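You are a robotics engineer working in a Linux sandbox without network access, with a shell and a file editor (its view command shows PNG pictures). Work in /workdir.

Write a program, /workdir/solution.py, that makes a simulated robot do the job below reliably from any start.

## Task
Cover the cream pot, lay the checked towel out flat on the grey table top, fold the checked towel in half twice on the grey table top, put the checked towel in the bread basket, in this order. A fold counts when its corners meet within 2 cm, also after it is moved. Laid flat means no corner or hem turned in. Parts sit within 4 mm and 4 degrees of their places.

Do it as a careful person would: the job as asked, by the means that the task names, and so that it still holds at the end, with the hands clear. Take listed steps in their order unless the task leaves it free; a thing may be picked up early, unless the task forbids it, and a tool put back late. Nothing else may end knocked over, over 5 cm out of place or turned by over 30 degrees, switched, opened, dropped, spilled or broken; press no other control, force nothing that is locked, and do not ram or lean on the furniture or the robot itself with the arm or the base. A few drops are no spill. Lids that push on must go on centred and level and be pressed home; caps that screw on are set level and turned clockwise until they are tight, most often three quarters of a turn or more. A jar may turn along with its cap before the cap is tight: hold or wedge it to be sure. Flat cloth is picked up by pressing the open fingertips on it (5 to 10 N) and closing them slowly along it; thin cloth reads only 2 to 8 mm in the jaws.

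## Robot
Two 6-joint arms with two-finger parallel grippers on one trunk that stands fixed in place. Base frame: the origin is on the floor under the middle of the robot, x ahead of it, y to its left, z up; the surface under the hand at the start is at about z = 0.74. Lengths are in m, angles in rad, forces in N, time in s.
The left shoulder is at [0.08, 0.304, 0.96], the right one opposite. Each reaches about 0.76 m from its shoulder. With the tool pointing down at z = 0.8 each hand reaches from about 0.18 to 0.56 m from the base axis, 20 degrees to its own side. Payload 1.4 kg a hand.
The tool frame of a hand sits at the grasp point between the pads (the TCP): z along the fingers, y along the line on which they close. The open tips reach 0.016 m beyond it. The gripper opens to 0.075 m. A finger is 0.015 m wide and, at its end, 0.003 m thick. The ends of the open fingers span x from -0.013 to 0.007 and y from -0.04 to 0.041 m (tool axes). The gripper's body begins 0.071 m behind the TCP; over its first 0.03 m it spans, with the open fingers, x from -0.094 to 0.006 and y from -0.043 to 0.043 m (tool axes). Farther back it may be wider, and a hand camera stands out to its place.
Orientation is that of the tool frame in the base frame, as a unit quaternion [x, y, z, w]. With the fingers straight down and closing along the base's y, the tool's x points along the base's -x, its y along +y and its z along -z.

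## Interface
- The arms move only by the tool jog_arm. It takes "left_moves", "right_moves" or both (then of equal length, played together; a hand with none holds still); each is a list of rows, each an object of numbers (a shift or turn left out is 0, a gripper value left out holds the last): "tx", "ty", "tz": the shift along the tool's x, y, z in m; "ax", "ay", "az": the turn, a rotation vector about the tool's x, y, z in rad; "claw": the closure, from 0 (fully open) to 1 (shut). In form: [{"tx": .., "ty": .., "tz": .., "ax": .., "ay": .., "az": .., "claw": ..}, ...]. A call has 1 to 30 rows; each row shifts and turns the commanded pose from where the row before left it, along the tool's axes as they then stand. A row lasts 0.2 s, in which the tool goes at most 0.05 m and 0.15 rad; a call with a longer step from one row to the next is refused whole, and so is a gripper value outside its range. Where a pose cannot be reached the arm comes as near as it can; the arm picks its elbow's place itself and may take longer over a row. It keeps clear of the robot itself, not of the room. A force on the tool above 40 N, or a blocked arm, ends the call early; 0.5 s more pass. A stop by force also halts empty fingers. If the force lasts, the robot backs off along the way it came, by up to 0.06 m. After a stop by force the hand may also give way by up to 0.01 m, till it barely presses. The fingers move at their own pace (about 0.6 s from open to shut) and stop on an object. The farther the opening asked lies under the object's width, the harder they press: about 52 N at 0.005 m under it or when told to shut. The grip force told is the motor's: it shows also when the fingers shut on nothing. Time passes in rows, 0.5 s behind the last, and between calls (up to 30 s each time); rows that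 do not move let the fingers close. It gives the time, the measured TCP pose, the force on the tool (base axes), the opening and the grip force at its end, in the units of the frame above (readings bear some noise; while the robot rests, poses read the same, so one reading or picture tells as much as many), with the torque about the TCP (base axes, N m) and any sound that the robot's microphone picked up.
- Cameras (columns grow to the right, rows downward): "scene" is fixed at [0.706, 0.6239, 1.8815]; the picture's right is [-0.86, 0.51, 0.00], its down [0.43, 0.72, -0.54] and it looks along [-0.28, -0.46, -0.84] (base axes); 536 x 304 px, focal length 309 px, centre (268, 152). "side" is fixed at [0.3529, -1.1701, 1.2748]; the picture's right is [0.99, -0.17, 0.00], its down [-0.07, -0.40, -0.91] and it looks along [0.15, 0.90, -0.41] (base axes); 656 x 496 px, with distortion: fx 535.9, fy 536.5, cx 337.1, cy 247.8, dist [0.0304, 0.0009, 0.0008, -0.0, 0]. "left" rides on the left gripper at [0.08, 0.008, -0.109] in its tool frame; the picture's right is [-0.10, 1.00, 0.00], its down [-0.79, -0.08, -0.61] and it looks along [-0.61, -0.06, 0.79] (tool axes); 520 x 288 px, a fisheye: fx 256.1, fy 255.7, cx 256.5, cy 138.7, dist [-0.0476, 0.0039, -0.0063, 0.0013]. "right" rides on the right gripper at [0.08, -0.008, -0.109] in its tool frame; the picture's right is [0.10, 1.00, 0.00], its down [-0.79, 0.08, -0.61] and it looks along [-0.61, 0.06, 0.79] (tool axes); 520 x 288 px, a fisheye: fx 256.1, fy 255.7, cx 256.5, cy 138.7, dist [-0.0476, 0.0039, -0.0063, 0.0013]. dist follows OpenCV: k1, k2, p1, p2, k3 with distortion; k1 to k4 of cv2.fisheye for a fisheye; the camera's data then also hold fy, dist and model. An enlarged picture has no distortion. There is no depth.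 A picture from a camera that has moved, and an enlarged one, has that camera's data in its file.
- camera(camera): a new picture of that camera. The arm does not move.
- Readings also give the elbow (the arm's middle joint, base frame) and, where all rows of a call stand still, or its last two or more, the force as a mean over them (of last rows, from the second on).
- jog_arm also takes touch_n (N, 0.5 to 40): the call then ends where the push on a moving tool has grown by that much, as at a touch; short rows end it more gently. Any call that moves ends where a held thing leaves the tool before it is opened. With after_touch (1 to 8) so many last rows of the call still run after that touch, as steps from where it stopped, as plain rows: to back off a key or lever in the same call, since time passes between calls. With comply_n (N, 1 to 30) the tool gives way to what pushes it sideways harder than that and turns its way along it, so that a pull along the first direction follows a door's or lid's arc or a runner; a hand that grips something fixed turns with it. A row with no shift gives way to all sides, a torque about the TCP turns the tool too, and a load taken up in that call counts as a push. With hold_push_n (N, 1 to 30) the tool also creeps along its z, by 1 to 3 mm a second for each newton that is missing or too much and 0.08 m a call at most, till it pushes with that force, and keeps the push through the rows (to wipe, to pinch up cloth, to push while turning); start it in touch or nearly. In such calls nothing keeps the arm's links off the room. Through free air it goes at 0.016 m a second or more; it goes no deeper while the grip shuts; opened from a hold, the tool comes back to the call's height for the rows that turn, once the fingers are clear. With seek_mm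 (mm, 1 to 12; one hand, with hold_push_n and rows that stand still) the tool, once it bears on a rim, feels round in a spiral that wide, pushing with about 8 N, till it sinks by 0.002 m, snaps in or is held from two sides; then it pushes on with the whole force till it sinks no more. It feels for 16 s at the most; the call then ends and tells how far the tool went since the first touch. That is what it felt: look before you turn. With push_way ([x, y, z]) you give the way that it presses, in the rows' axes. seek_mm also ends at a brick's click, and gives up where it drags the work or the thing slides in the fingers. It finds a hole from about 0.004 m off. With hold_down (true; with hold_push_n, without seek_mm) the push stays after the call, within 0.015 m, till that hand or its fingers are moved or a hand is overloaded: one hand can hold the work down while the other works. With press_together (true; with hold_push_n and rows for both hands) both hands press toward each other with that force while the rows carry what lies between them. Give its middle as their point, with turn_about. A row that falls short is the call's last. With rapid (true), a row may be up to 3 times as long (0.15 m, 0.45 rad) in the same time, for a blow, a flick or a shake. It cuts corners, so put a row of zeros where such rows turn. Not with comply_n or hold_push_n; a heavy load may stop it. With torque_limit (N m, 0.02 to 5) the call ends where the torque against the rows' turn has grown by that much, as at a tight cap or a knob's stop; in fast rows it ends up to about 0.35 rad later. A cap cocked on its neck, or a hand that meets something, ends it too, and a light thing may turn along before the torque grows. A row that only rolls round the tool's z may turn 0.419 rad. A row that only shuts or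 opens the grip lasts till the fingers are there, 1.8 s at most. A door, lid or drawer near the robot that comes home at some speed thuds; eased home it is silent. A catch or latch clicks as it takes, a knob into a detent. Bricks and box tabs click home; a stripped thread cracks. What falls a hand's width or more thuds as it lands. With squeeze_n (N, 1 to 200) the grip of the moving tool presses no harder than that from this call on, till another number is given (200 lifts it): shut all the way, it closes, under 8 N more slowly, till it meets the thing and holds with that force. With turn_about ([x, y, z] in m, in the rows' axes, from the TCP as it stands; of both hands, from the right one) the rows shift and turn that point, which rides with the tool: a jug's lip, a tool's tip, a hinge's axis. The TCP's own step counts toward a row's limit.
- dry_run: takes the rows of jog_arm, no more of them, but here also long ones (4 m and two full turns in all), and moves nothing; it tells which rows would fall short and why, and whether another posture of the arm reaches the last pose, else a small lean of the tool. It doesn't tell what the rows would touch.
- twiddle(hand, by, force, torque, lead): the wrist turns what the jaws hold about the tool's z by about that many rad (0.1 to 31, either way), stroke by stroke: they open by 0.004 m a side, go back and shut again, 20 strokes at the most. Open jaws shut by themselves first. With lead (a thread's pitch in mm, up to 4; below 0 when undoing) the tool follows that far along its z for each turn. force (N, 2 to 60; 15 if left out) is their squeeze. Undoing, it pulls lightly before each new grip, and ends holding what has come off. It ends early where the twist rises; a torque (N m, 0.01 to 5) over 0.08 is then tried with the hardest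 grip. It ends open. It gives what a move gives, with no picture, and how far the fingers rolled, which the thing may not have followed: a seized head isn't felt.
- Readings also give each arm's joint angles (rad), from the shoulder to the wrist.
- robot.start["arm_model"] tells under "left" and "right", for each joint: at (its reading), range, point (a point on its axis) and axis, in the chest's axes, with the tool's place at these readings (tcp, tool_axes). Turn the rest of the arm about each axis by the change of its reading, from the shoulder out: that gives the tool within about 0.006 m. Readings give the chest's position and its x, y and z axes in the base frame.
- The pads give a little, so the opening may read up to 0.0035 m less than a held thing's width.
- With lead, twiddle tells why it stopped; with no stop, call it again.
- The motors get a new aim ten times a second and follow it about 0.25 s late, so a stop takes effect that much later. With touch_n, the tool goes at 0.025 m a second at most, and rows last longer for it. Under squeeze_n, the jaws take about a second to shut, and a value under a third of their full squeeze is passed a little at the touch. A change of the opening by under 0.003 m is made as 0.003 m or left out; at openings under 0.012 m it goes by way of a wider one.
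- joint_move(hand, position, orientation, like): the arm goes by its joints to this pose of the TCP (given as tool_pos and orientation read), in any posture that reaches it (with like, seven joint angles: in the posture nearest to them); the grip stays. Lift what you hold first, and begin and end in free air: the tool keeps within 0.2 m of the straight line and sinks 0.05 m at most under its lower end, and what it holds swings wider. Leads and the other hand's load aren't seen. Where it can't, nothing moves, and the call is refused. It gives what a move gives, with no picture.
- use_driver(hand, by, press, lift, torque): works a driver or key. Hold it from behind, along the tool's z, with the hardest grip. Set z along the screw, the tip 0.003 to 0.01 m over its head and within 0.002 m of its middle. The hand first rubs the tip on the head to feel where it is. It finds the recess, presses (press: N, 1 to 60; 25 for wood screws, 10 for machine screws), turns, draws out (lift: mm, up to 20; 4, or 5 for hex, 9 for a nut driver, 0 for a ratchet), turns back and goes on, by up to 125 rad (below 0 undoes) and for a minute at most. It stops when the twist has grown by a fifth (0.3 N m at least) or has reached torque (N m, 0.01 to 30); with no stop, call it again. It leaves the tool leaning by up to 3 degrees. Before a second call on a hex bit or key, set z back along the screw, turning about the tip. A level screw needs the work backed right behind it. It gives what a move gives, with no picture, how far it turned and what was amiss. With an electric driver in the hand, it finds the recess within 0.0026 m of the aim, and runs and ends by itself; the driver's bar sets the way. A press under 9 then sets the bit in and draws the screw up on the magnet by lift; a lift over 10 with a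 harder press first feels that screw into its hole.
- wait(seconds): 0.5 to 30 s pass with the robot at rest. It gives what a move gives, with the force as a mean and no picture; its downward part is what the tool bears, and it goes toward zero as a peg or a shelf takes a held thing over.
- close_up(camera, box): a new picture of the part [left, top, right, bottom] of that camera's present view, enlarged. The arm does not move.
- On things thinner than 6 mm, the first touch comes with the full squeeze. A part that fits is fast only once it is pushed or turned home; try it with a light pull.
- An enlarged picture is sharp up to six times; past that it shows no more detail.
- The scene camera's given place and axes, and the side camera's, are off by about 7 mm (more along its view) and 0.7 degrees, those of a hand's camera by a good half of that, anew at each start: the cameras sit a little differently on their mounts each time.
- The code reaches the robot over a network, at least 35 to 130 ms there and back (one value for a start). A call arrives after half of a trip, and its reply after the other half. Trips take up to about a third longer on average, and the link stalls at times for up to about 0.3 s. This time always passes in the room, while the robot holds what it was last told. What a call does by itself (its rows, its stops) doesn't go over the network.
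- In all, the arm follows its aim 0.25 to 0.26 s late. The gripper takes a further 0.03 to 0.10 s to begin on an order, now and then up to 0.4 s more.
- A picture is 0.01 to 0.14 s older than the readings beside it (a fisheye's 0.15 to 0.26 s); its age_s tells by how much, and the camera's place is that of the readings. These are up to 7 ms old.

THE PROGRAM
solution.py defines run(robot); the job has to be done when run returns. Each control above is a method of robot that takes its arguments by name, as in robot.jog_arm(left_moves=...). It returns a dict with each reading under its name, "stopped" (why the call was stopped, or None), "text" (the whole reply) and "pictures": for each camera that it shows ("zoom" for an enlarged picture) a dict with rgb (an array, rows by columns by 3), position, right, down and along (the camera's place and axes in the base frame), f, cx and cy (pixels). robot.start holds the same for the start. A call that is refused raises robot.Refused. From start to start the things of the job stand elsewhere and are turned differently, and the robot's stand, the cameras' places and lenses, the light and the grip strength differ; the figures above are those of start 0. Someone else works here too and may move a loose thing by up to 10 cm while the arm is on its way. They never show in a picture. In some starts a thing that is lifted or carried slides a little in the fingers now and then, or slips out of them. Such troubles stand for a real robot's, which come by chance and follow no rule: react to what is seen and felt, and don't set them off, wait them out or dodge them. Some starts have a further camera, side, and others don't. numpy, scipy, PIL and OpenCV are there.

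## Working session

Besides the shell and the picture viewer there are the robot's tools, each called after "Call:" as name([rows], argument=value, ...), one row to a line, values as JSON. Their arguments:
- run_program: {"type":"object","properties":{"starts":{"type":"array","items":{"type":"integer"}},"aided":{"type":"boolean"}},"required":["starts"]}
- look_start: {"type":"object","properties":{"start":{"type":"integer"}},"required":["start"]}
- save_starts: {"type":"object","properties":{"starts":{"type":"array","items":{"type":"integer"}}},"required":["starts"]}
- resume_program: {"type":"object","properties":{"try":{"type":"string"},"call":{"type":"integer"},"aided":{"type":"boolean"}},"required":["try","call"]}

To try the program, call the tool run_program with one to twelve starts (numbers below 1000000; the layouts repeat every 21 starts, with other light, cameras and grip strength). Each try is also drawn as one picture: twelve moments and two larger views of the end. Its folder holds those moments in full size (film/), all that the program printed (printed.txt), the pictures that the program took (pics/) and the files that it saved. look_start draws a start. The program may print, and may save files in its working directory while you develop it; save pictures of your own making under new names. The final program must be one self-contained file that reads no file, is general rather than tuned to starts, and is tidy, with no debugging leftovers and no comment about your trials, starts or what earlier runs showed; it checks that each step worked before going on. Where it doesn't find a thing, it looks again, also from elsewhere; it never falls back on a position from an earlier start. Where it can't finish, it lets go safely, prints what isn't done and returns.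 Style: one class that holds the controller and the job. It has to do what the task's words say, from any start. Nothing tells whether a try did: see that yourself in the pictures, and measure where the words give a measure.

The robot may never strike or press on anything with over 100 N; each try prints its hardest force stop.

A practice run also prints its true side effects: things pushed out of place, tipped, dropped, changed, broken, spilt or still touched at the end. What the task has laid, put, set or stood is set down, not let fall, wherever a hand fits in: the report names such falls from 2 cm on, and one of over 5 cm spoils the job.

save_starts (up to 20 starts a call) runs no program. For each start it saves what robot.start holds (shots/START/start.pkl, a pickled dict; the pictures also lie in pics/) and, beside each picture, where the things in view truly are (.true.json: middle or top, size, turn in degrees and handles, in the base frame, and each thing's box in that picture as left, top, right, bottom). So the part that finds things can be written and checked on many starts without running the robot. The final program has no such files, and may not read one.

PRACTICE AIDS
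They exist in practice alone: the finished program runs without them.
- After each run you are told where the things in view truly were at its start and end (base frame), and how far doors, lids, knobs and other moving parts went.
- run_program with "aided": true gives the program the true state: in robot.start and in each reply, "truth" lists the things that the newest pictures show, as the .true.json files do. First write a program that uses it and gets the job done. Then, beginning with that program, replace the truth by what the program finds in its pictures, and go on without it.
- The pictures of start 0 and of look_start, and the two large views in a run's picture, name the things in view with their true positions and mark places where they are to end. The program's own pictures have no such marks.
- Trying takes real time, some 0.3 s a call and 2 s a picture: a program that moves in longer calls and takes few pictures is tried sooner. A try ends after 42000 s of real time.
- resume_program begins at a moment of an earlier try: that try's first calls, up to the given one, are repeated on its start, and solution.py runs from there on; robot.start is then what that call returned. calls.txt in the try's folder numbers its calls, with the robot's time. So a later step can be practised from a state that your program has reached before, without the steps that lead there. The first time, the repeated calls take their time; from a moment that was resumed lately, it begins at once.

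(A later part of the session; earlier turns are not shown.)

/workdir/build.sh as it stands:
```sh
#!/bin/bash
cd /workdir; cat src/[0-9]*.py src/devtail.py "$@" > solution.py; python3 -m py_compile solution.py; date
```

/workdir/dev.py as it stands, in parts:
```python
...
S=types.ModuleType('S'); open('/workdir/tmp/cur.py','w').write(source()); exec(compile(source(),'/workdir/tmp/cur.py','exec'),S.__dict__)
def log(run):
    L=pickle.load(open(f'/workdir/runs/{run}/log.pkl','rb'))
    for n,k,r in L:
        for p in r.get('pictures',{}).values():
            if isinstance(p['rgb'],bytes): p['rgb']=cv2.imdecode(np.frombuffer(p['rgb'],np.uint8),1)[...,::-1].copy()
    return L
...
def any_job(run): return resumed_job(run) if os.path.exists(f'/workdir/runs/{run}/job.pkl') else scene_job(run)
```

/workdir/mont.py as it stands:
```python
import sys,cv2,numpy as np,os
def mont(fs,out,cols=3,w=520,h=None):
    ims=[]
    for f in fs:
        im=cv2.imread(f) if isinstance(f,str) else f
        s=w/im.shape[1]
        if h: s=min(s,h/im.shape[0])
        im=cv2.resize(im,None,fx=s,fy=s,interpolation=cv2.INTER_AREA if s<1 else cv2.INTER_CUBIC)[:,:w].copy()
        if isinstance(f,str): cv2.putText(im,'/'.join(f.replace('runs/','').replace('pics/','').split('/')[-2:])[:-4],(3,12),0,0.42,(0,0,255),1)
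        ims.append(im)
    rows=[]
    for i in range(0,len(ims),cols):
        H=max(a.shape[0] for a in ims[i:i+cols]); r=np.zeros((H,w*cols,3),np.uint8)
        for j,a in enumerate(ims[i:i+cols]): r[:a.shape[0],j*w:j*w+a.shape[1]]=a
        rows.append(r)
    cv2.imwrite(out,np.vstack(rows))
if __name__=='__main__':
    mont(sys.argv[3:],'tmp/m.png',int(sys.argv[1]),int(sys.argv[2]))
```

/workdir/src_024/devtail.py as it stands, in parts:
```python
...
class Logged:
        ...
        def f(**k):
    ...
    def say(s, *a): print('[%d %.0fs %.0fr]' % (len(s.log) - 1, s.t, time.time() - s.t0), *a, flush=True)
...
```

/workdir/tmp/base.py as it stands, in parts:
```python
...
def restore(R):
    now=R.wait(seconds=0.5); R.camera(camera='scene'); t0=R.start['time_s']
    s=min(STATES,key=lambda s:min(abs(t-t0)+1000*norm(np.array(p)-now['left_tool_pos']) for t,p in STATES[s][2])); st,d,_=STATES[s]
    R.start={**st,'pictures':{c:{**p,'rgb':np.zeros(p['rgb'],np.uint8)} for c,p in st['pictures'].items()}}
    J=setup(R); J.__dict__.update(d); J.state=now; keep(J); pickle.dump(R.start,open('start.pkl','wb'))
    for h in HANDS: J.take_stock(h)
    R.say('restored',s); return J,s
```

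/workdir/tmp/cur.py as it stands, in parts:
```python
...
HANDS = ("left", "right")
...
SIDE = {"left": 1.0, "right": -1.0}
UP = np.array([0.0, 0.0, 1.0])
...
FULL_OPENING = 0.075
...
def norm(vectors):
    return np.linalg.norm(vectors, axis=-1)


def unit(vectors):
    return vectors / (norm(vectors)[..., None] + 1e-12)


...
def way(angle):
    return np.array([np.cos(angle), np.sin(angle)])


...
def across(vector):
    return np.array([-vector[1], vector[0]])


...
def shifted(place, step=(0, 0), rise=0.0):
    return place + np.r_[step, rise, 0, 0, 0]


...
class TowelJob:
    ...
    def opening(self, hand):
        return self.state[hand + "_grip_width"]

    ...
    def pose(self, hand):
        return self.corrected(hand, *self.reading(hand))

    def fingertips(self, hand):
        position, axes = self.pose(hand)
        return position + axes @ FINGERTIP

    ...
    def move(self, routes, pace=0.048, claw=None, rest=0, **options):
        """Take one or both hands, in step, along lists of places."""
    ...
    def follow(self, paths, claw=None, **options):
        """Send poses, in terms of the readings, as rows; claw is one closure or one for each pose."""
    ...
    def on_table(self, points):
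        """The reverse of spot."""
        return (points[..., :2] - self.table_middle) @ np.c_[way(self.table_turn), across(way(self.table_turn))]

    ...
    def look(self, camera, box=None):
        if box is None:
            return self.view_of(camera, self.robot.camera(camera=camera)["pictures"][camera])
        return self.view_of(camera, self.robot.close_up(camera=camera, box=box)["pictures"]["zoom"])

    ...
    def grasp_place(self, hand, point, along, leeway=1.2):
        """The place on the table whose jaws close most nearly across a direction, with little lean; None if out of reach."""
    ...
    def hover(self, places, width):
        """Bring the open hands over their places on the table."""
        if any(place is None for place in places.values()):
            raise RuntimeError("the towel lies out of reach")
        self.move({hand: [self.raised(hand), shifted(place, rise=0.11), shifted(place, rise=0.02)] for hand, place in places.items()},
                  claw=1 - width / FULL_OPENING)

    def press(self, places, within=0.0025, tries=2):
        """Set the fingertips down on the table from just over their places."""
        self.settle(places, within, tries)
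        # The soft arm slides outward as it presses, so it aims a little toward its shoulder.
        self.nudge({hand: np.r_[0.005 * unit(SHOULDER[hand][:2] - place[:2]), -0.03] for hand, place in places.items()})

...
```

```bash
cd /workdir; export OMP_NUM_THREADS=1; cat > tmp/a2.py <<'EOF'
import sys,re; sys.path.insert(0,'.')
from dev import *
def tw(r): return next((t for t in r.get('truth',[]) if t['name']=='checked towel'),None)
run,a,b=sys.argv[1],int(sys.argv[2]),int(sys.argv[3])
J,V,L=any_job(run); last=None
for j in range(a,min(b+1,len(L))):
    n,k,r=L[j]
    if n!='jog_arm': continue
    J.state=r; t=tw(r); f=lambda p:(np.r_[J.on_table(np.array(p)),p[2]-.74]*1000).round().astype(int).tolist()
    hs=[h for h in S.HANDS if h+'_moves' in k]
    print(j,len(k[hs[0]+'_moves']),*[f"{h[0]}{f(J.fingertips(h))} {J.opening(h)*1000:.1f}" for h in hs],'|',*([f(c) for c in t['own_corners']] if t else []),sep=' ')
EOF
for x in "86 308 329" "89 248 269" "90 334 363"; do set -- $x; echo $1; python3 tmp/a2.py 028_start$1 $2 $3 | sed 's/, /,/g' | awk 'NR==1||/ [0-9]\.[0-9] |1[0-9]\.[0-9] /||1' | tail -11; done
```

```text
86
315 2 l[-170,485,24] 74.9 | [0,39,23] [5,499,2] [-324,504,4] [-312,38,13]
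316 1 l[-165,487,23] 74.9 | [0,39,23] [5,499,2] [-324,504,4] [-312,38,13]
317 2 l[-163,487,23] 74.9 | [0,39,23] [5,499,2] [-324,504,4] [-312,38,13]
318 2 l[-161,488,21] 74.9 | [0,39,23] [5,499,2] [-324,504,4] [-312,38,13]
319 2 l[-163,488,18] 74.9 | [0,39,23] [5,499,2] [-324,504,4] [-312,38,13]
320 3 l[-163,488,-1] 74.9 | [0,39,23] [5,499,2] [-324,504,4] [-312,38,13]
322 3 l[-165,486,-3] 2.3 r[-157,46,-1] 2.3 | [-2,24,5] [6,501,2] [-290,506,5] [-287,38,13]
323 2 l[-169,486,9] 2.3 r[-160,43,8] 2.3 | [-6,23,5] [4,500,3] [-293,505,4] [-290,39,13]
326 5 l[-163,485,167] 2.3 r[-158,45,162] 2.3 | [-132,27,16] [-128,502,2] [-166,511,37] [-153,41,18]
327 10 l[-30,397,181] 2.3 r[-34,-45,174] 2.3 | [-6,-61,32] [-12,412,19] [-20,424,54] [-39,-42,33]
329 17 l[-255,394,23] 2.3 r[-257,-48,28] 2.3 | [-105,-68,5] [-82,408,3] [-127,417,6] [-129,-39,1]
89
255 2 r[-176,41,26] 74.5 | [-345,501,1] [-328,29,7] [-7,37,11] [-15,496,1]
256 1 r[-171,47,25] 74.5 | [-345,501,1] [-328,29,7] [-7,37,11] [-15,496,1]
257 2 r[-173,48,21] 74.5 | [-345,501,1] [-328,29,7] [-7,37,11] [-15,496,1]
258 2 r[-176,46,17] 74.5 | [-345,501,1] [-328,29,7] [-7,37,11] [-15,496,1]
259 2 r[-177,47,18] 74.5 | [-345,501,1] [-328,29,7] [-7,37,11] [-15,496,1]
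260 3 r[-176,47,3] 74.5 | [-345,501,1] [-329,29,7] [-7,37,11] [-15,496,1]
262 3 l[-187,493,-2] 2.8 r[-178,45,2] 2.8 | [-317,495,1] [-272,29,8] [-22,27,8] [-23,500,1]
263 2 l[-190,493,14] 2.8 r[-181,43,14] 2.8 | [-319,492,1] [-279,28,8] [-28,25,8] [-25,499,1]
266 5 l[-187,492,166] 2.8 r[-175,44,168] 2.8 | [-195,498,31] [-206,39,59] [-200,34,20] [-154,492,1]
267 10 l[-32,442,177] 2.8 r[-32,-5,177] 2.8 | [-21,447,44] [-60,2,67] [-38,-21,32] [-13,439,11]
269 17 l[-256,440,25] 2.8 r[-256,-6,25] 2.8 | [-132,449,6] [-160,-2,1] [-104,-28,8] [-90,445,1]
90
349 2 r[-169,54,22] 75.0 | [-310,507,8] [-319,39,3] [-3,31,20] [13,484,1]
350 1 r[-162,59,24] 75.0 | [-310,507,8] [-319,39,3] [-3,31,20] [13,484,1]
351 2 r[-158,63,25] 75.0 | [-310,507,8] [-319,39,3] [-3,31,20] [13,484,1]
352 2 r[-158,63,22] 75.0 | [-310,507,8] [-319,39,3] [-3,31,20] [13,484,1]
353 2 r[-162,60,18] 75.0 | [-310,507,8] [-319,39,3] [-3,31,20] [13,484,1]
354 3 r[-162,61,3] 75.0 | [-310,507,8] [-319,39,3] [-3,31,20] [13,484,1]
356 3 l[-161,492,2] 2.2 r[-163,60,2] 3.2 | [-277,505,7] [-286,35,3] [-35,12,4] [14,485,1]
357 2 l[-166,489,16] 2.2 r[-168,55,10] 3.1 | [-282,500,7] [-293,35,3] [-37,13,5] [9,487,1]
360 5 l[-166,489,168] 2.2 r[-161,59,169] 3.1 | [-149,502,35] [-177,39,33] [-165,26,35] [-149,487,1]
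361 10 l[-31,395,178] 2.2 r[-32,-37,182] 3.1 | [-33,404,46] [-55,-54,49] [-43,-69,53] [-32,390,13]
363 17 l[-256,395,25] 2.2 r[-258,-38,23] 3.1 | [-122,404,1] [-129,-64,1] [-128,-77,5] [-79,395,1]
```

```bash
cd /workdir; export OMP_NUM_THREADS=1; cat tmp/z.py; grep -n "RIDGE\|misses\|hangs" runs/028_start{86,89,90}/out.txt | cut -c1-140
```

```text
"""raw pictures: z.py RUN COLS s:calls (a call means the latest picture at or before it)"""
import sys; sys.path.insert(0,'.')
from dev import *
ims=[]; cols=int(sys.argv[2])
for a in sys.argv[3:]:
    s,ii=a.split(':'); L=log(f'{sys.argv[1]}_start{s}')
    for i in map(int,ii.split(',')):
        j=max(q for q in range(1,i+1) if L[q][0] in('camera','close_up')); P=L[j][2]['pictures']; p=P.get('zoom') or P[L[j][1]['camera']]
        im=p['rgb'][...,::-1].copy(); ims.append(label(im,f"{s}:{j} {L[j][1]['camera']}"))
os.path.exists('tmp/m.png') and os.remove('tmp/m.png'); mont(ims,'tmp/m.png',cols,1560//cols)
runs/028_start86/out.txt:138:[314 489s 3645r] misses {'left': np.float64(-3.8), 'right': np.float64(-1.3)}
runs/028_start86/out.txt:139:[321 495s 3695r] misses {'left': np.float64(-0.5)}
runs/028_start86/out.txt:141:[325 499s 3736r] RIDGE [0.0023, 0.0023] [array([0.454, 0.314, 0.749]), array([ 0.462, -0.13 ,  0.748])]
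runs/028_start86/out.txt:143:[327 503s 3769r] shot2 hangs
runs/028_start86/out.txt:150:[352 540s 3906r] misses {'left': np.float64(-1.0)}
runs/028_start86/out.txt:152:[355 544s 3969r] RIDGE [0.0062] [array([ 0.439, -0.004,  0.764])]
runs/028_start86/out.txt:154:[357 551s 4047r] shot2 hangs
runs/028_start86/out.txt:162:[388 605s 4536r] shot2 hangs
runs/028_start89/out.txt:107:[254 414s 3614r] misses {'left': np.float64(1.8), 'right': np.float64(-6.5)}
runs/028_start89/out.txt:108:[261 420s 3669r] misses {'right': np.float64(1.5)}
runs/028_start89/out.txt:110:[265 427s 3751r] RIDGE [0.0028, 0.0028] [array([0.389, 0.277, 0.754]), array([ 0.397, -0.174,  0.754])]
runs/028_start89/out.txt:112:[267 431s 3786r] shot2 hangs
runs/028_start89/out.txt:119:[292 464s 3931r] misses {'left': np.float64(0.4)}
runs/028_start89/out.txt:121:[295 468s 3984r] RIDGE [0.0028] [array([0.387, 0.   , 0.75 ])]
runs/028_start89/out.txt:123:[297 475s 4065r] shot2 hangs
runs/028_start89/out.txt:131:[328 528s 4528r] shot2 hangs
runs/028_start90/out.txt:144:[340 550s 4112r] misses {'left': np.float64(-5.7), 'right': np.float64(-2.3)}
runs/028_start90/out.txt:145:[348 556s 4141r] misses {'left': np.float64(1.7), 'right': np.float64(-2.5)}
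runs/028_start90/out.txt:146:[355 562s 4197r] misses {'right': np.float64(-1.2)}
runs/028_start90/out.txt:148:[359 566s 4270r] RIDGE [0.0022, 0.0031] [array([0.408, 0.373, 0.756]), array([ 0.407, -0.061,  0.75 ])]
runs/028_start90/out.txt:150:[361 570s 4332r] shot2 hangs
runs/028_start90/out.txt:157:[386 609s 4534r] misses {'left': np.float64(-2.9)}
runs/028_start90/out.txt:158:[393 615s 4567r] misses {'left': np.float64(0.7)}
runs/028_start90/out.txt:160:[396 619s 4655r] RIDGE [0.0082] [array([0.392, 0.056, 0.754])]
runs/028_start90/out.txt:162:[398 626s 4759r] shot2 hangs
```

```bash
cd /workdir; export OMP_NUM_THREADS=1; cat > tmp/a3.py <<'EOF'
import sys,re; sys.path.insert(0,'.')
from dev import *
np.set_printoptions(precision=1,suppress=True)
def tw(r): return next((t for t in r.get('truth',[]) if t['name']=='checked towel'),None)
for run,js in (('028_start86',(313,322,351,353)),('028_start89',(253,262,291,293)),('028_start90',(347,356,392,394)),('024_start69',(204,205)),('016_start43',(205,206)),('015_start7',(131,132))):
    J,V,L=any_job(run)
    for j in range(js[0]-1,js[-1]+1):
        n,k,r=L[j]
        if n!='jog_arm' or not('hold_push_n' in k): continue
        q=max(i for i in range(j) if L[i][0]=='jog_arm')
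        for h in S.HANDS:
            if h+'_moves' not in k: continue
            o=[]
            for i in (q,j):
                J.state=L[i][2]; ax=J.pose(h)[1]; y=ax[:,1]*np.sign(ax[0,1] if abs(ax[0,1])>.5 else ax[1,1]); o+=[f"cant {np.degrees(y[2]):.1f} lean {np.degrees(ax[2,0]):.1f} z {1000*(J.fingertips(h)[2]-.74):.1f} F {np.array(J.state[h+'_force'])} T {np.array(J.state[h+'_ft_torque']).round(2).tolist()}"]
            print(run[4:],j,h[0],*o,sep=' | ')
        print('      moved',((np.array(tw(r)['own_corners'])-tw(L[q][2])['own_corners'])[:,:2]*1000).round().astype(int).tolist(),'at',(np.array(tw(r)['own_corners'])[:,:2]*100).round().astype(int).tolist()) if tw(r) and tw(L[q][2]) else 0
EOF
python3 tmp/a3.py | cut -c1-250; python3 tmp/z.py 028 3 86:313,324,325 89:261,264,265 90:355,358,359
```

```text
start86 | 322 | l | cant 0.7 lean 0.0 z -1.0 F [1.7 0.8 4.5] T [0.02, 0.22, -0.01] | cant 0.4 lean 0.7 z -3.2 F [-3.  0.  9.] T [0.09, 0.02, 0.02]
start86 | 322 | r | cant 0.2 lean 0.3 z -0.1 F [1.2 1.  5.7] T [0.03, 0.22, 0.01] | cant 1.0 lean 0.5 z -0.9 F [-1.6  0.2  6.4] T [0.04, 0.06, -0.01]
      moved [[-2, -15], [1, 2], [34, 2], [25, 0]] at [[62, -15], [63, 33], [33, 33], [34, -13]]
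start86 | 353 | l | cant -0.2 lean -2.5 z -0.1 F [ 4.  -2.   6.6] T [-0.07, 0.08, 0.01] | cant -1.6 lean -3.2 z 0.5 F [0.2 1.5 4.6] T [0.01, 0.07, -0.02]
      moved [[3, 27], [0, -25], [0, -20], [1, 23]] at [[52, -21], [54, 21], [49, 22], [49, -19]]
start89 | 262 | l | cant 0.9 lean 0.2 z -0.8 F [-0.2 -0.8  7.3] T [0.01, 0.32, -0.01] | cant 0.3 lean 0.8 z -1.7 F [-1.9  0.   9.3] T [-0.02, 0.01, -0.03]
start89 | 262 | r | cant 0.2 lean -0.2 z 2.7 F [0.2 0.4 7.6] T [0.05, 0.36, 0.0] | cant 0.1 lean 0.6 z 2.0 F [-1.4 -0.1  9.3] T [0.08, 0.06, 0.01]
      moved [[28, -6], [57, -1], [-15, -10], [-8, 4]] at [[26, 28], [31, -19], [56, -19], [56, 28]]
start89 | 293 | l | cant -0.4 lean -0.4 z 0.1 F [ 4.1 -3.3  5.8] T [0.23, -0.03, -0.02] | cant -1.0 lean -0.2 z 0.7 F [ 1.6 -0.4  8.8] T [0.06, 0.03, -0.03]
      moved [[-3, -28], [5, 18], [6, 27], [-4, -41]] at [[44, 20], [42, -20], [48, -22], [48, 19]]
start90 | 356 | l | cant -0.1 lean 0.1 z 2.5 F [-0.1  0.5  8.7] T [0.02, 0.37, 0.0] | cant 0.9 lean 0.7 z 1.8 F [-0.1  0.9  8.1] T [0.05, 0.04, 0.01]
start90 | 356 | r | cant 0.1 lean 0.0 z 2.6 F [1.3 0.5 8.5] T [-0.05, 0.36, -0.01] | cant 0.4 lean 0.5 z 2.2 F [0.5 1.7 8.6] T [-0.08, 0.15, -0.04]
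      moved [[33, -1], [33, -3], [-32, -19], [1, 1]] at [[30, 39], [29, -8], [54, -10], [59, 37]]
start90 | 394 | l | cant -0.4 lean -0.7 z 3.1 F [ 1.4 -1.1  6.8] T [0.12, 0.04, 0.03] | cant -1.3 lean -0.7 z 2.7 F [-1.4  0.6  8.3] T [0.11, 0.0, -0.01]
      moved [[-1, -23], [5, 23], [7, 26], [-3, -37]] at [[45, 27], [45, -16], [46, -17], [49, 24]]
start69 | 205 | l | cant 0.5 lean 0.3 z 2.3 F [-0.5 -0.3  8.3] T [0.06, 0.34, 0.01] | cant 0.4 lean 1.4 z 1.8 F [-0.6  0.2  8.4] T [0.09, 0.08, 0.03]
start69 | 205 | r | cant 0.4 lean 0.1 z 3.1 F [2.3 1.3 9.8] T [-0.01, 0.5, -0.05] | cant 0.3 lean 0.7 z 2.3 F [-1.7  0.2  9. ] T [-0.03, 0.13, -0.04]
      moved [[30, 0], [34, 1], [-12, 3], [-20, -6]] at [[28, -10], [29, 38], [57, 38], [56, -10]]
start43 | 206 | l | cant 0.2 lean 0.3 z -2.2 F [ 0.5 -1.4  8.6] T [-0.01, 0.43, 0.07] | cant 0.9 lean 1.2 z -3.0 F [-1.  -0.7  9. ] T [-0.08, 0.11, 0.0]
start43 | 206 | r | cant 0.3 lean 0.5 z 1.0 F [ 1.3  0.2 10.5] T [0.08, 0.41, 0.03] | cant 0.7 lean 0.9 z 0.7 F [ 0.5 -0.3  6.9] T [0.07, 0.06, 0.02]
      moved [[20, 4], [38, 4], [-29, 14], [-19, -5]] at [[28, -18], [31, 30], [57, 29], [57, -18]]
start7 | 132 | l | cant 0.1 lean 0.2 z -2.7 F [-1.3 -0.3  7.3] T [-0.02, 0.25, -0.01] | cant 0.6 lean 0.6 z -3.5 F [-1.5  1.1  8.5] T [-0.07, 0.04, 0.01]
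start7 | 132 | r | cant 0.1 lean 0.4 z 0.8 F [-0.3 -0.6  8.3] T [0.09, 0.28, -0.01] | cant -0.2 lean 0.7 z 0.3 F [-0.6  1.2  8.9] T [0.0, 0.06, 0.03]
      moved [[31, -2], [37, -2], [-32, 7], [-42, -3]] at [[28, -20], [30, 28], [56, 27], [54, -21]]
```

View /workdir/tmp/m.png

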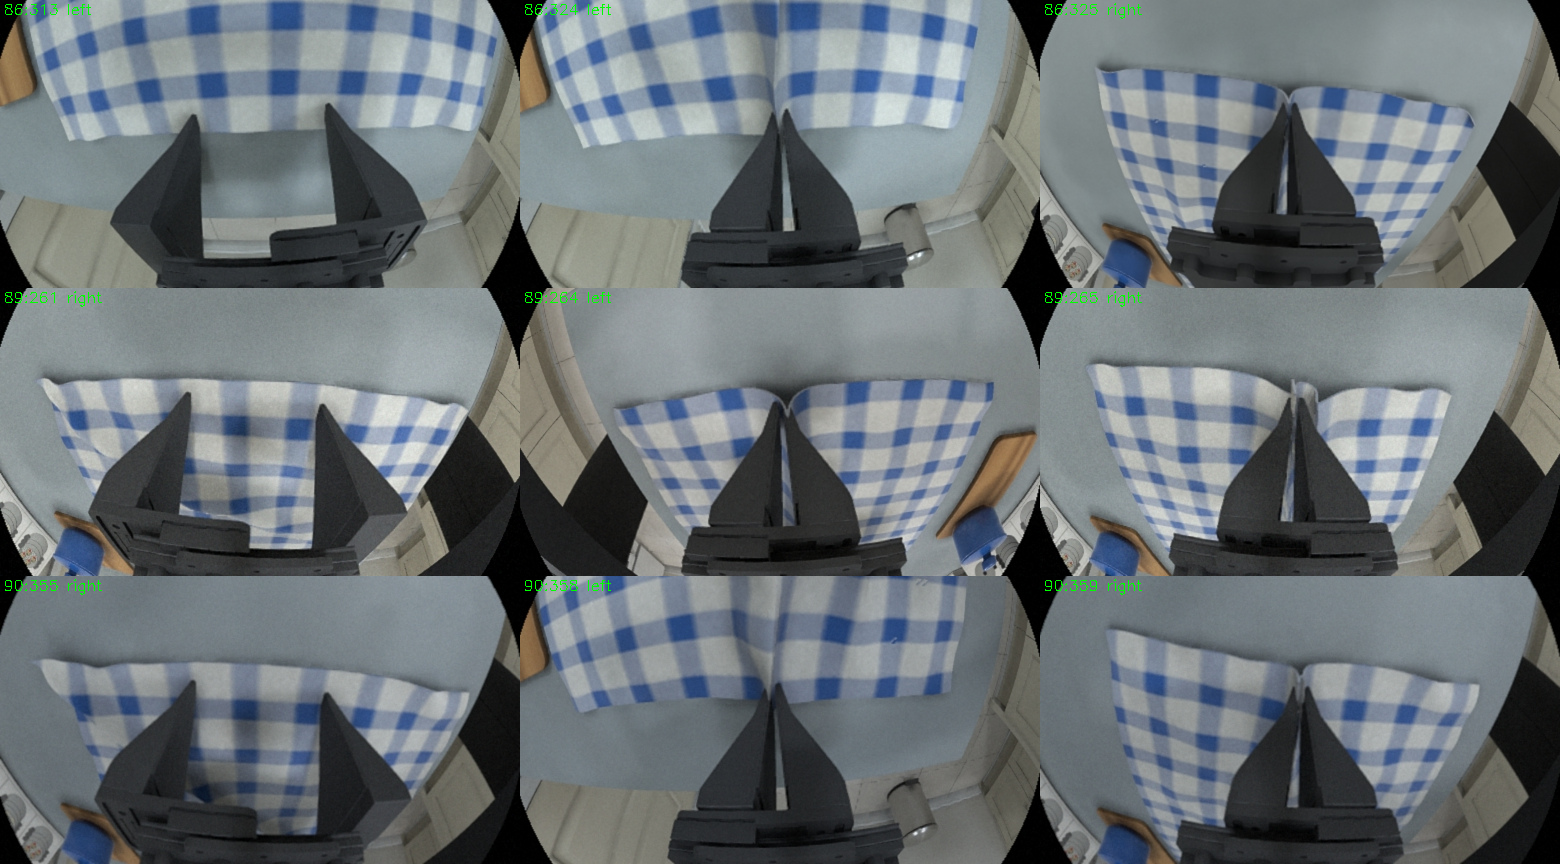

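```bash
cd /workdir; export OMP_NUM_THREADS=1; for x in "86 351 361" "89 291 301" "90 392 402"; do set -- $x; echo $1; python3 tmp/a2.py 028_start$1 $2 $3 | sed 's/, /,/g'; done; python3 tmp/z.py 028 4 86:352,355,358,371 89:292,295,298,311 90:393,396,399,413
```

```text
86
351 3 l[-186,170,0] 74.9 | [-106,-67,9] [-87,408,3] [-131,417,6] [-130,-39,1]
353 3 l[-185,165,0] 6.2 | [-103,-40,9] [-87,383,3] [-131,397,5] [-129,-16,1]
354 3 l[-183,168,24] 6.2 | [-99,-32,10] [-86,381,3] [-130,394,5] [-126,-9,1]
356 8 l[-182,171,235] 6.2 | [-82,198,50] [-102,230,20] [-106,202,6] [-112,199,51]
357 21 l[-191,653,252] 6.2 | [-96,671,63] [-125,683,28] [-119,661,20] [-133,671,66]
359 30 l[-193,273,20] 6.2 | [-69,451,1] [-113,494,7] [-121,503,3] [-109,449,17]
360 2 l[-193,253,24] 6.2 | [-68,432,1] [-112,475,7] [-120,484,3] [-107,430,17]
361 1 l[-191,253,23] 35.1 | [-68,432,1] [-112,475,7] [-120,484,3] [-107,430,17]
89
291 3 l[-186,213,0] 74.9 | [-136,449,6] [-161,-4,1] [-105,-27,10] [-94,445,1]
293 3 l[-188,212,1] 4.6 | [-139,421,7] [-156,14,1] [-99,0,9] [-98,404,1]
294 3 l[-191,217,10] 2.8 | [-147,421,7] [-155,16,1] [-87,19,9] [-111,392,1]
296 8 l[-184,214,246] 2.8 | [-117,241,32] [-122,233,42] [-82,177,56] [-97,252,62]
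297 19 l[-193,650,251] 2.8 | [-134,689,36] [-135,681,46] [-94,624,54] [-118,690,61]
299 30 l[-189,296,27] 2.8 | [-138,508,17] [-144,499,12] [-59,478,1] [-128,488,10]
300 2 l[-190,294,22] 2.8 | [-138,506,17] [-144,498,12] [-59,477,1] [-128,486,10]
301 1 l[-190,294,22] 35.0 | [-138,506,17] [-144,498,12] [-59,477,1] [-128,487,10]
90
392 3 l[-176,171,3] 75.0 | [-126,405,1] [-128,-63,1] [-126,-76,6] [-84,396,1]
394 3 l[-176,169,3] 10.3 | [-127,382,1] [-123,-40,1] [-119,-50,7] [-87,359,1]
395 3 l[-182,173,14] 8.2 | [-129,383,1] [-120,-35,1] [-113,-42,7] [-87,346,1]
397 8 l[-174,171,245] 8.2 | [-146,271,1] [-174,106,2] [-136,154,32] [-109,179,27]
398 21 l[-192,653,258] 8.0 | [-143,689,-65] [-243,627,-46] [-158,622,43] [-150,622,40]
400 30 l[-186,257,34] 2.8 | [-105,563,3] [-303,535,10] [-131,461,1] [-124,465,1]
401 4 l[-188,198,30] 2.8 | [-103,504,3] [-303,478,11] [-131,403,1] [-124,406,1]
402 2 l[-189,195,22] 2.8 | [-103,500,3] [-303,474,11] [-132,399,1] [-125,403,1]
```

View /workdir/tmp/m.png

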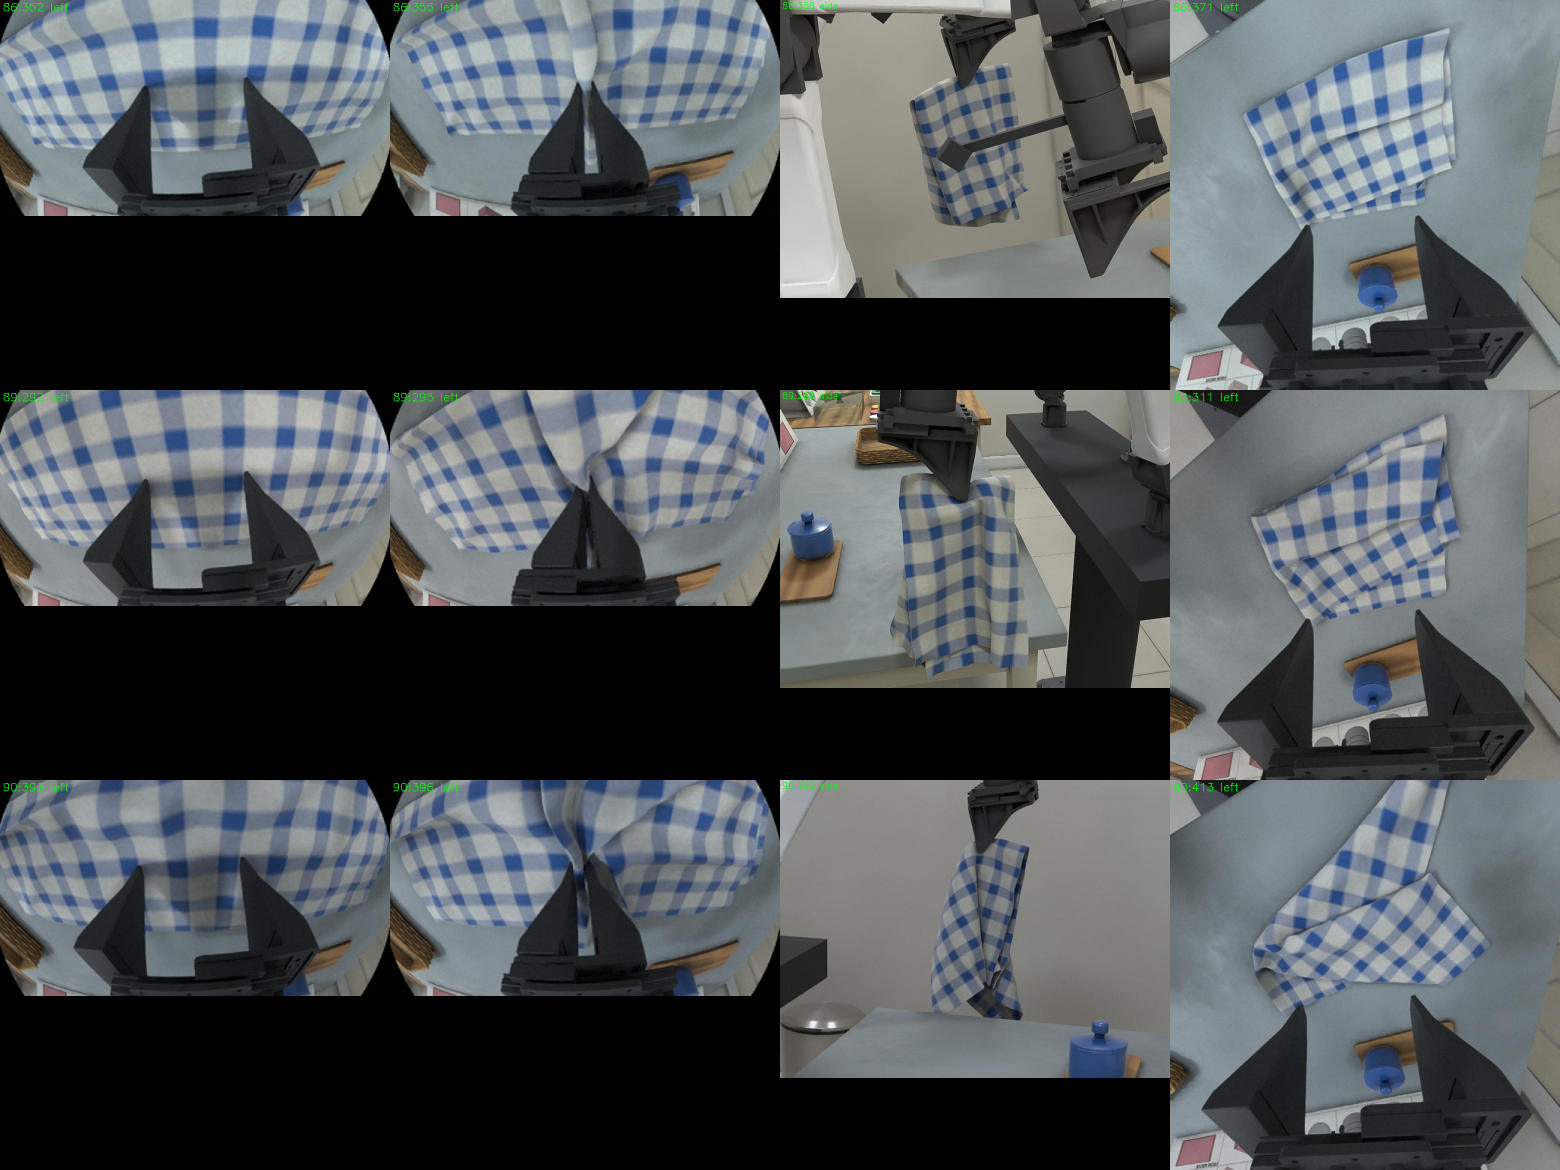

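```bash
cd /workdir; export OMP_NUM_THREADS=1; python3 tmp/state.py 028_start96 028_start85 028_start99 028_start84; cat > tmp/pp.py <<'EOF'
def true(J,R):
    t=next((t for t in R.log[-1][2].get('truth',[]) if t['name']=='checked towel'),None)
    if t is None: J.look('scene'); t=R.th['checked towel']
    return np.array(t['own_corners'])
def mm(x): return (np.array(x)*1000).round().astype(int).tolist()
def cant_of(J,h,d):
    y=J.pose(h)[1][:,1]; return round(float(np.degrees(y[2]*np.sign(y[:2]@d))),1)
def hold(J,hands,claws,force,**k):
    down=np.mean([-UP@J.aimed[h][1] for h in hands],0)
    J.follow({h:[J.aimed[h]]*len(claws) for h in hands},claws,hold_push_n=force,push_way=unit(down).tolist(),**k)
def shut(J,places,w,force,steps=1,end=0.):
    c=1-w/FULL_OPENING; hold(J,places,[c]*(2 if force<9 else 5)+list(np.linspace(c,1-end/FULL_OPENING,steps+1)[1:]),force)
def undo(J,places,w,force=7):
    J.move({h:[shifted(p,rise=-.008)] for h,p in places.items()},pace=.012)
    J.follow({h:[J.aimed[h]] for h in places},1-min(w+.004,.075)/FULL_OPENING)
    J.move({h:[shifted(p,rise=.03)] for h,p in places.items()},pace=.02)
EOF
cat > tmp/g1.py <<'EOF'
def experiment(R):
    J,s=restore(R); X=way(J.table_turn); Y=across(X); first=True
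    V=[(.034,7,0,1),(.05,7,0,1),(.075,7,0,1),(.034,15,0,1),(.05,15,0,1),(.075,15,0,1),(.075,7,0,6),(.05,7,.025,1),(.05,7,-.025,1),(.075,15,.025,1),(.075,15,-.025,1),(.026,7,0,1),(.034,7,.02,1),(.034,7,-.02,1)]
    for w,force,b,steps in V:
        C=true(J,R); o=np.argsort(C[:,1]); ends={'right':o[:2],'left':o[2:]}; ends={h:e[np.argsort(C[e,0])] for h,e in ends.items()}
        places={}
        for h in HANDS:
            p=J.grasp_place(h,C[ends[h]].mean(0)[:2]-.012*SIDE[h]*Y,Y,.15); p[5]=b*np.sign(np.sin(p[3])); places[h]=p
        if first: J.hover(places,w)
        else: J.move({h:[shifted(p,rise=.02)] for h,p in places.items()},claw=1-w/FULL_OPENING)
        first=False; J.press(places,.002,2); C0=true(J,R); F0={h:J.fingertips(h) for h in HANDS}; k0={h:cant_of(J,h,X) for h in HANDS}
        shut(J,places,w,force,steps); C1=true(J,R); F1={h:J.fingertips(h) for h in HANDS}; k1={h:cant_of(J,h,X) for h in HANDS}; fz={h:J.state[h+'_force'][2] for h in HANDS}
        J.move({h:[shifted(p,rise=.03)] for h,p in places.items()},pace=.02); C2=true(J,R); F2={h:J.fingertips(h) for h in HANDS}; op={h:round(J.opening(h)*1000,1) for h in HANDS}
        for h in HANDS: J.look(h)
        undo(J,places,w); C3=true(J,R)
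        for h in HANDS:
            e=ends[h]; R.say('PINCH',(w,force,b,steps),h[0],'cant',k0[h],k1[h],'fz',fz[h],'aim',mm(F0[h][0]-C0[e,0].mean()),'slide',mm(F1[h][0]-F0[h][0]),'moved',mm((C1-C0)[e,0]),'d',mm(norm(C2[e]-F2[h])),'open',op[h],'width',mm([np.ptp(C0[e,0]),np.ptp(C3[e,0])]))
EOF
./build.sh tmp/st.py tmp/base.py tmp/pp.py tmp/g1.py; sed -n 165,173p runs/028_start96/calls.txt | cut -c1-100
```

```text
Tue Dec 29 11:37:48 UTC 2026
165 258.9 s close_up
166 258.9 s close_up
167 260.7 s jog_arm
168 260.7 s close_up
169 260.8 s close_up
170 261.3 s close_up
171 264.6 s jog_arm
172 264.9 s close_up
173 266.7 s jog_arm
```

Call:
resume_program(try="028_start96", call=170, aided=true)

```text
start 96: the program ran to its end; ended at 432 s after 123 calls; force stops 0; side effects: br towel is still touched; picture: runs/029_start96/film.png
truly, at the start (base frame, m): sour cream lid middle [0.605, 0.341, 0.767], turned -136.0 degrees; checked towel middle [0.402, 0.345, 0.763], its own corners [[0.329, 0.272, 0.741], [0.31, 0.407, 0.745], [0.363, 0.37, 0.787], [0.438, 0.247, 0.776]], 21% lying open; grey table top top [0.535, -0.075, 0.74], turned -90.0 degrees; basket top [0.373, -0.435, 0.745], turned -82.0 degrees; serving board middle [0.585, 0.28, 0.744], turned -90.0 degrees; sour cream pot middle [0.585, 0.23, 0.775], turned -90.0 degrees
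truly, at the end (base frame, m): sour cream lid middle [0.584, 0.228, 0.814], turned -149.0 degrees; checked towel middle [0.398, 0.216, 0.743], its own corners [[0.289, -0.027, 0.741], [0.252, 0.438, 0.741], [0.513, 0.461, 0.743], [0.526, -0.013, 0.741]], 76% lying open; grey table top top [0.535, -0.075, 0.74], turned -90.0 degrees; basket top [0.373, -0.435, 0.745], turned -82.0 degrees; serving board middle [0.585, 0.28, 0.744], turned -90.0 degrees; sour cream pot middle [0.585, 0.23, 0.775], turned -90.0 degrees; steamer leaflet middle [0.814, 0.16, 0.883], turned -90.0 degrees; bread basket middle [0.373, -0.435, 0.762], turned -82.0 degrees
and): the held thing left the tool; the commanded pose is now the measured one)
```

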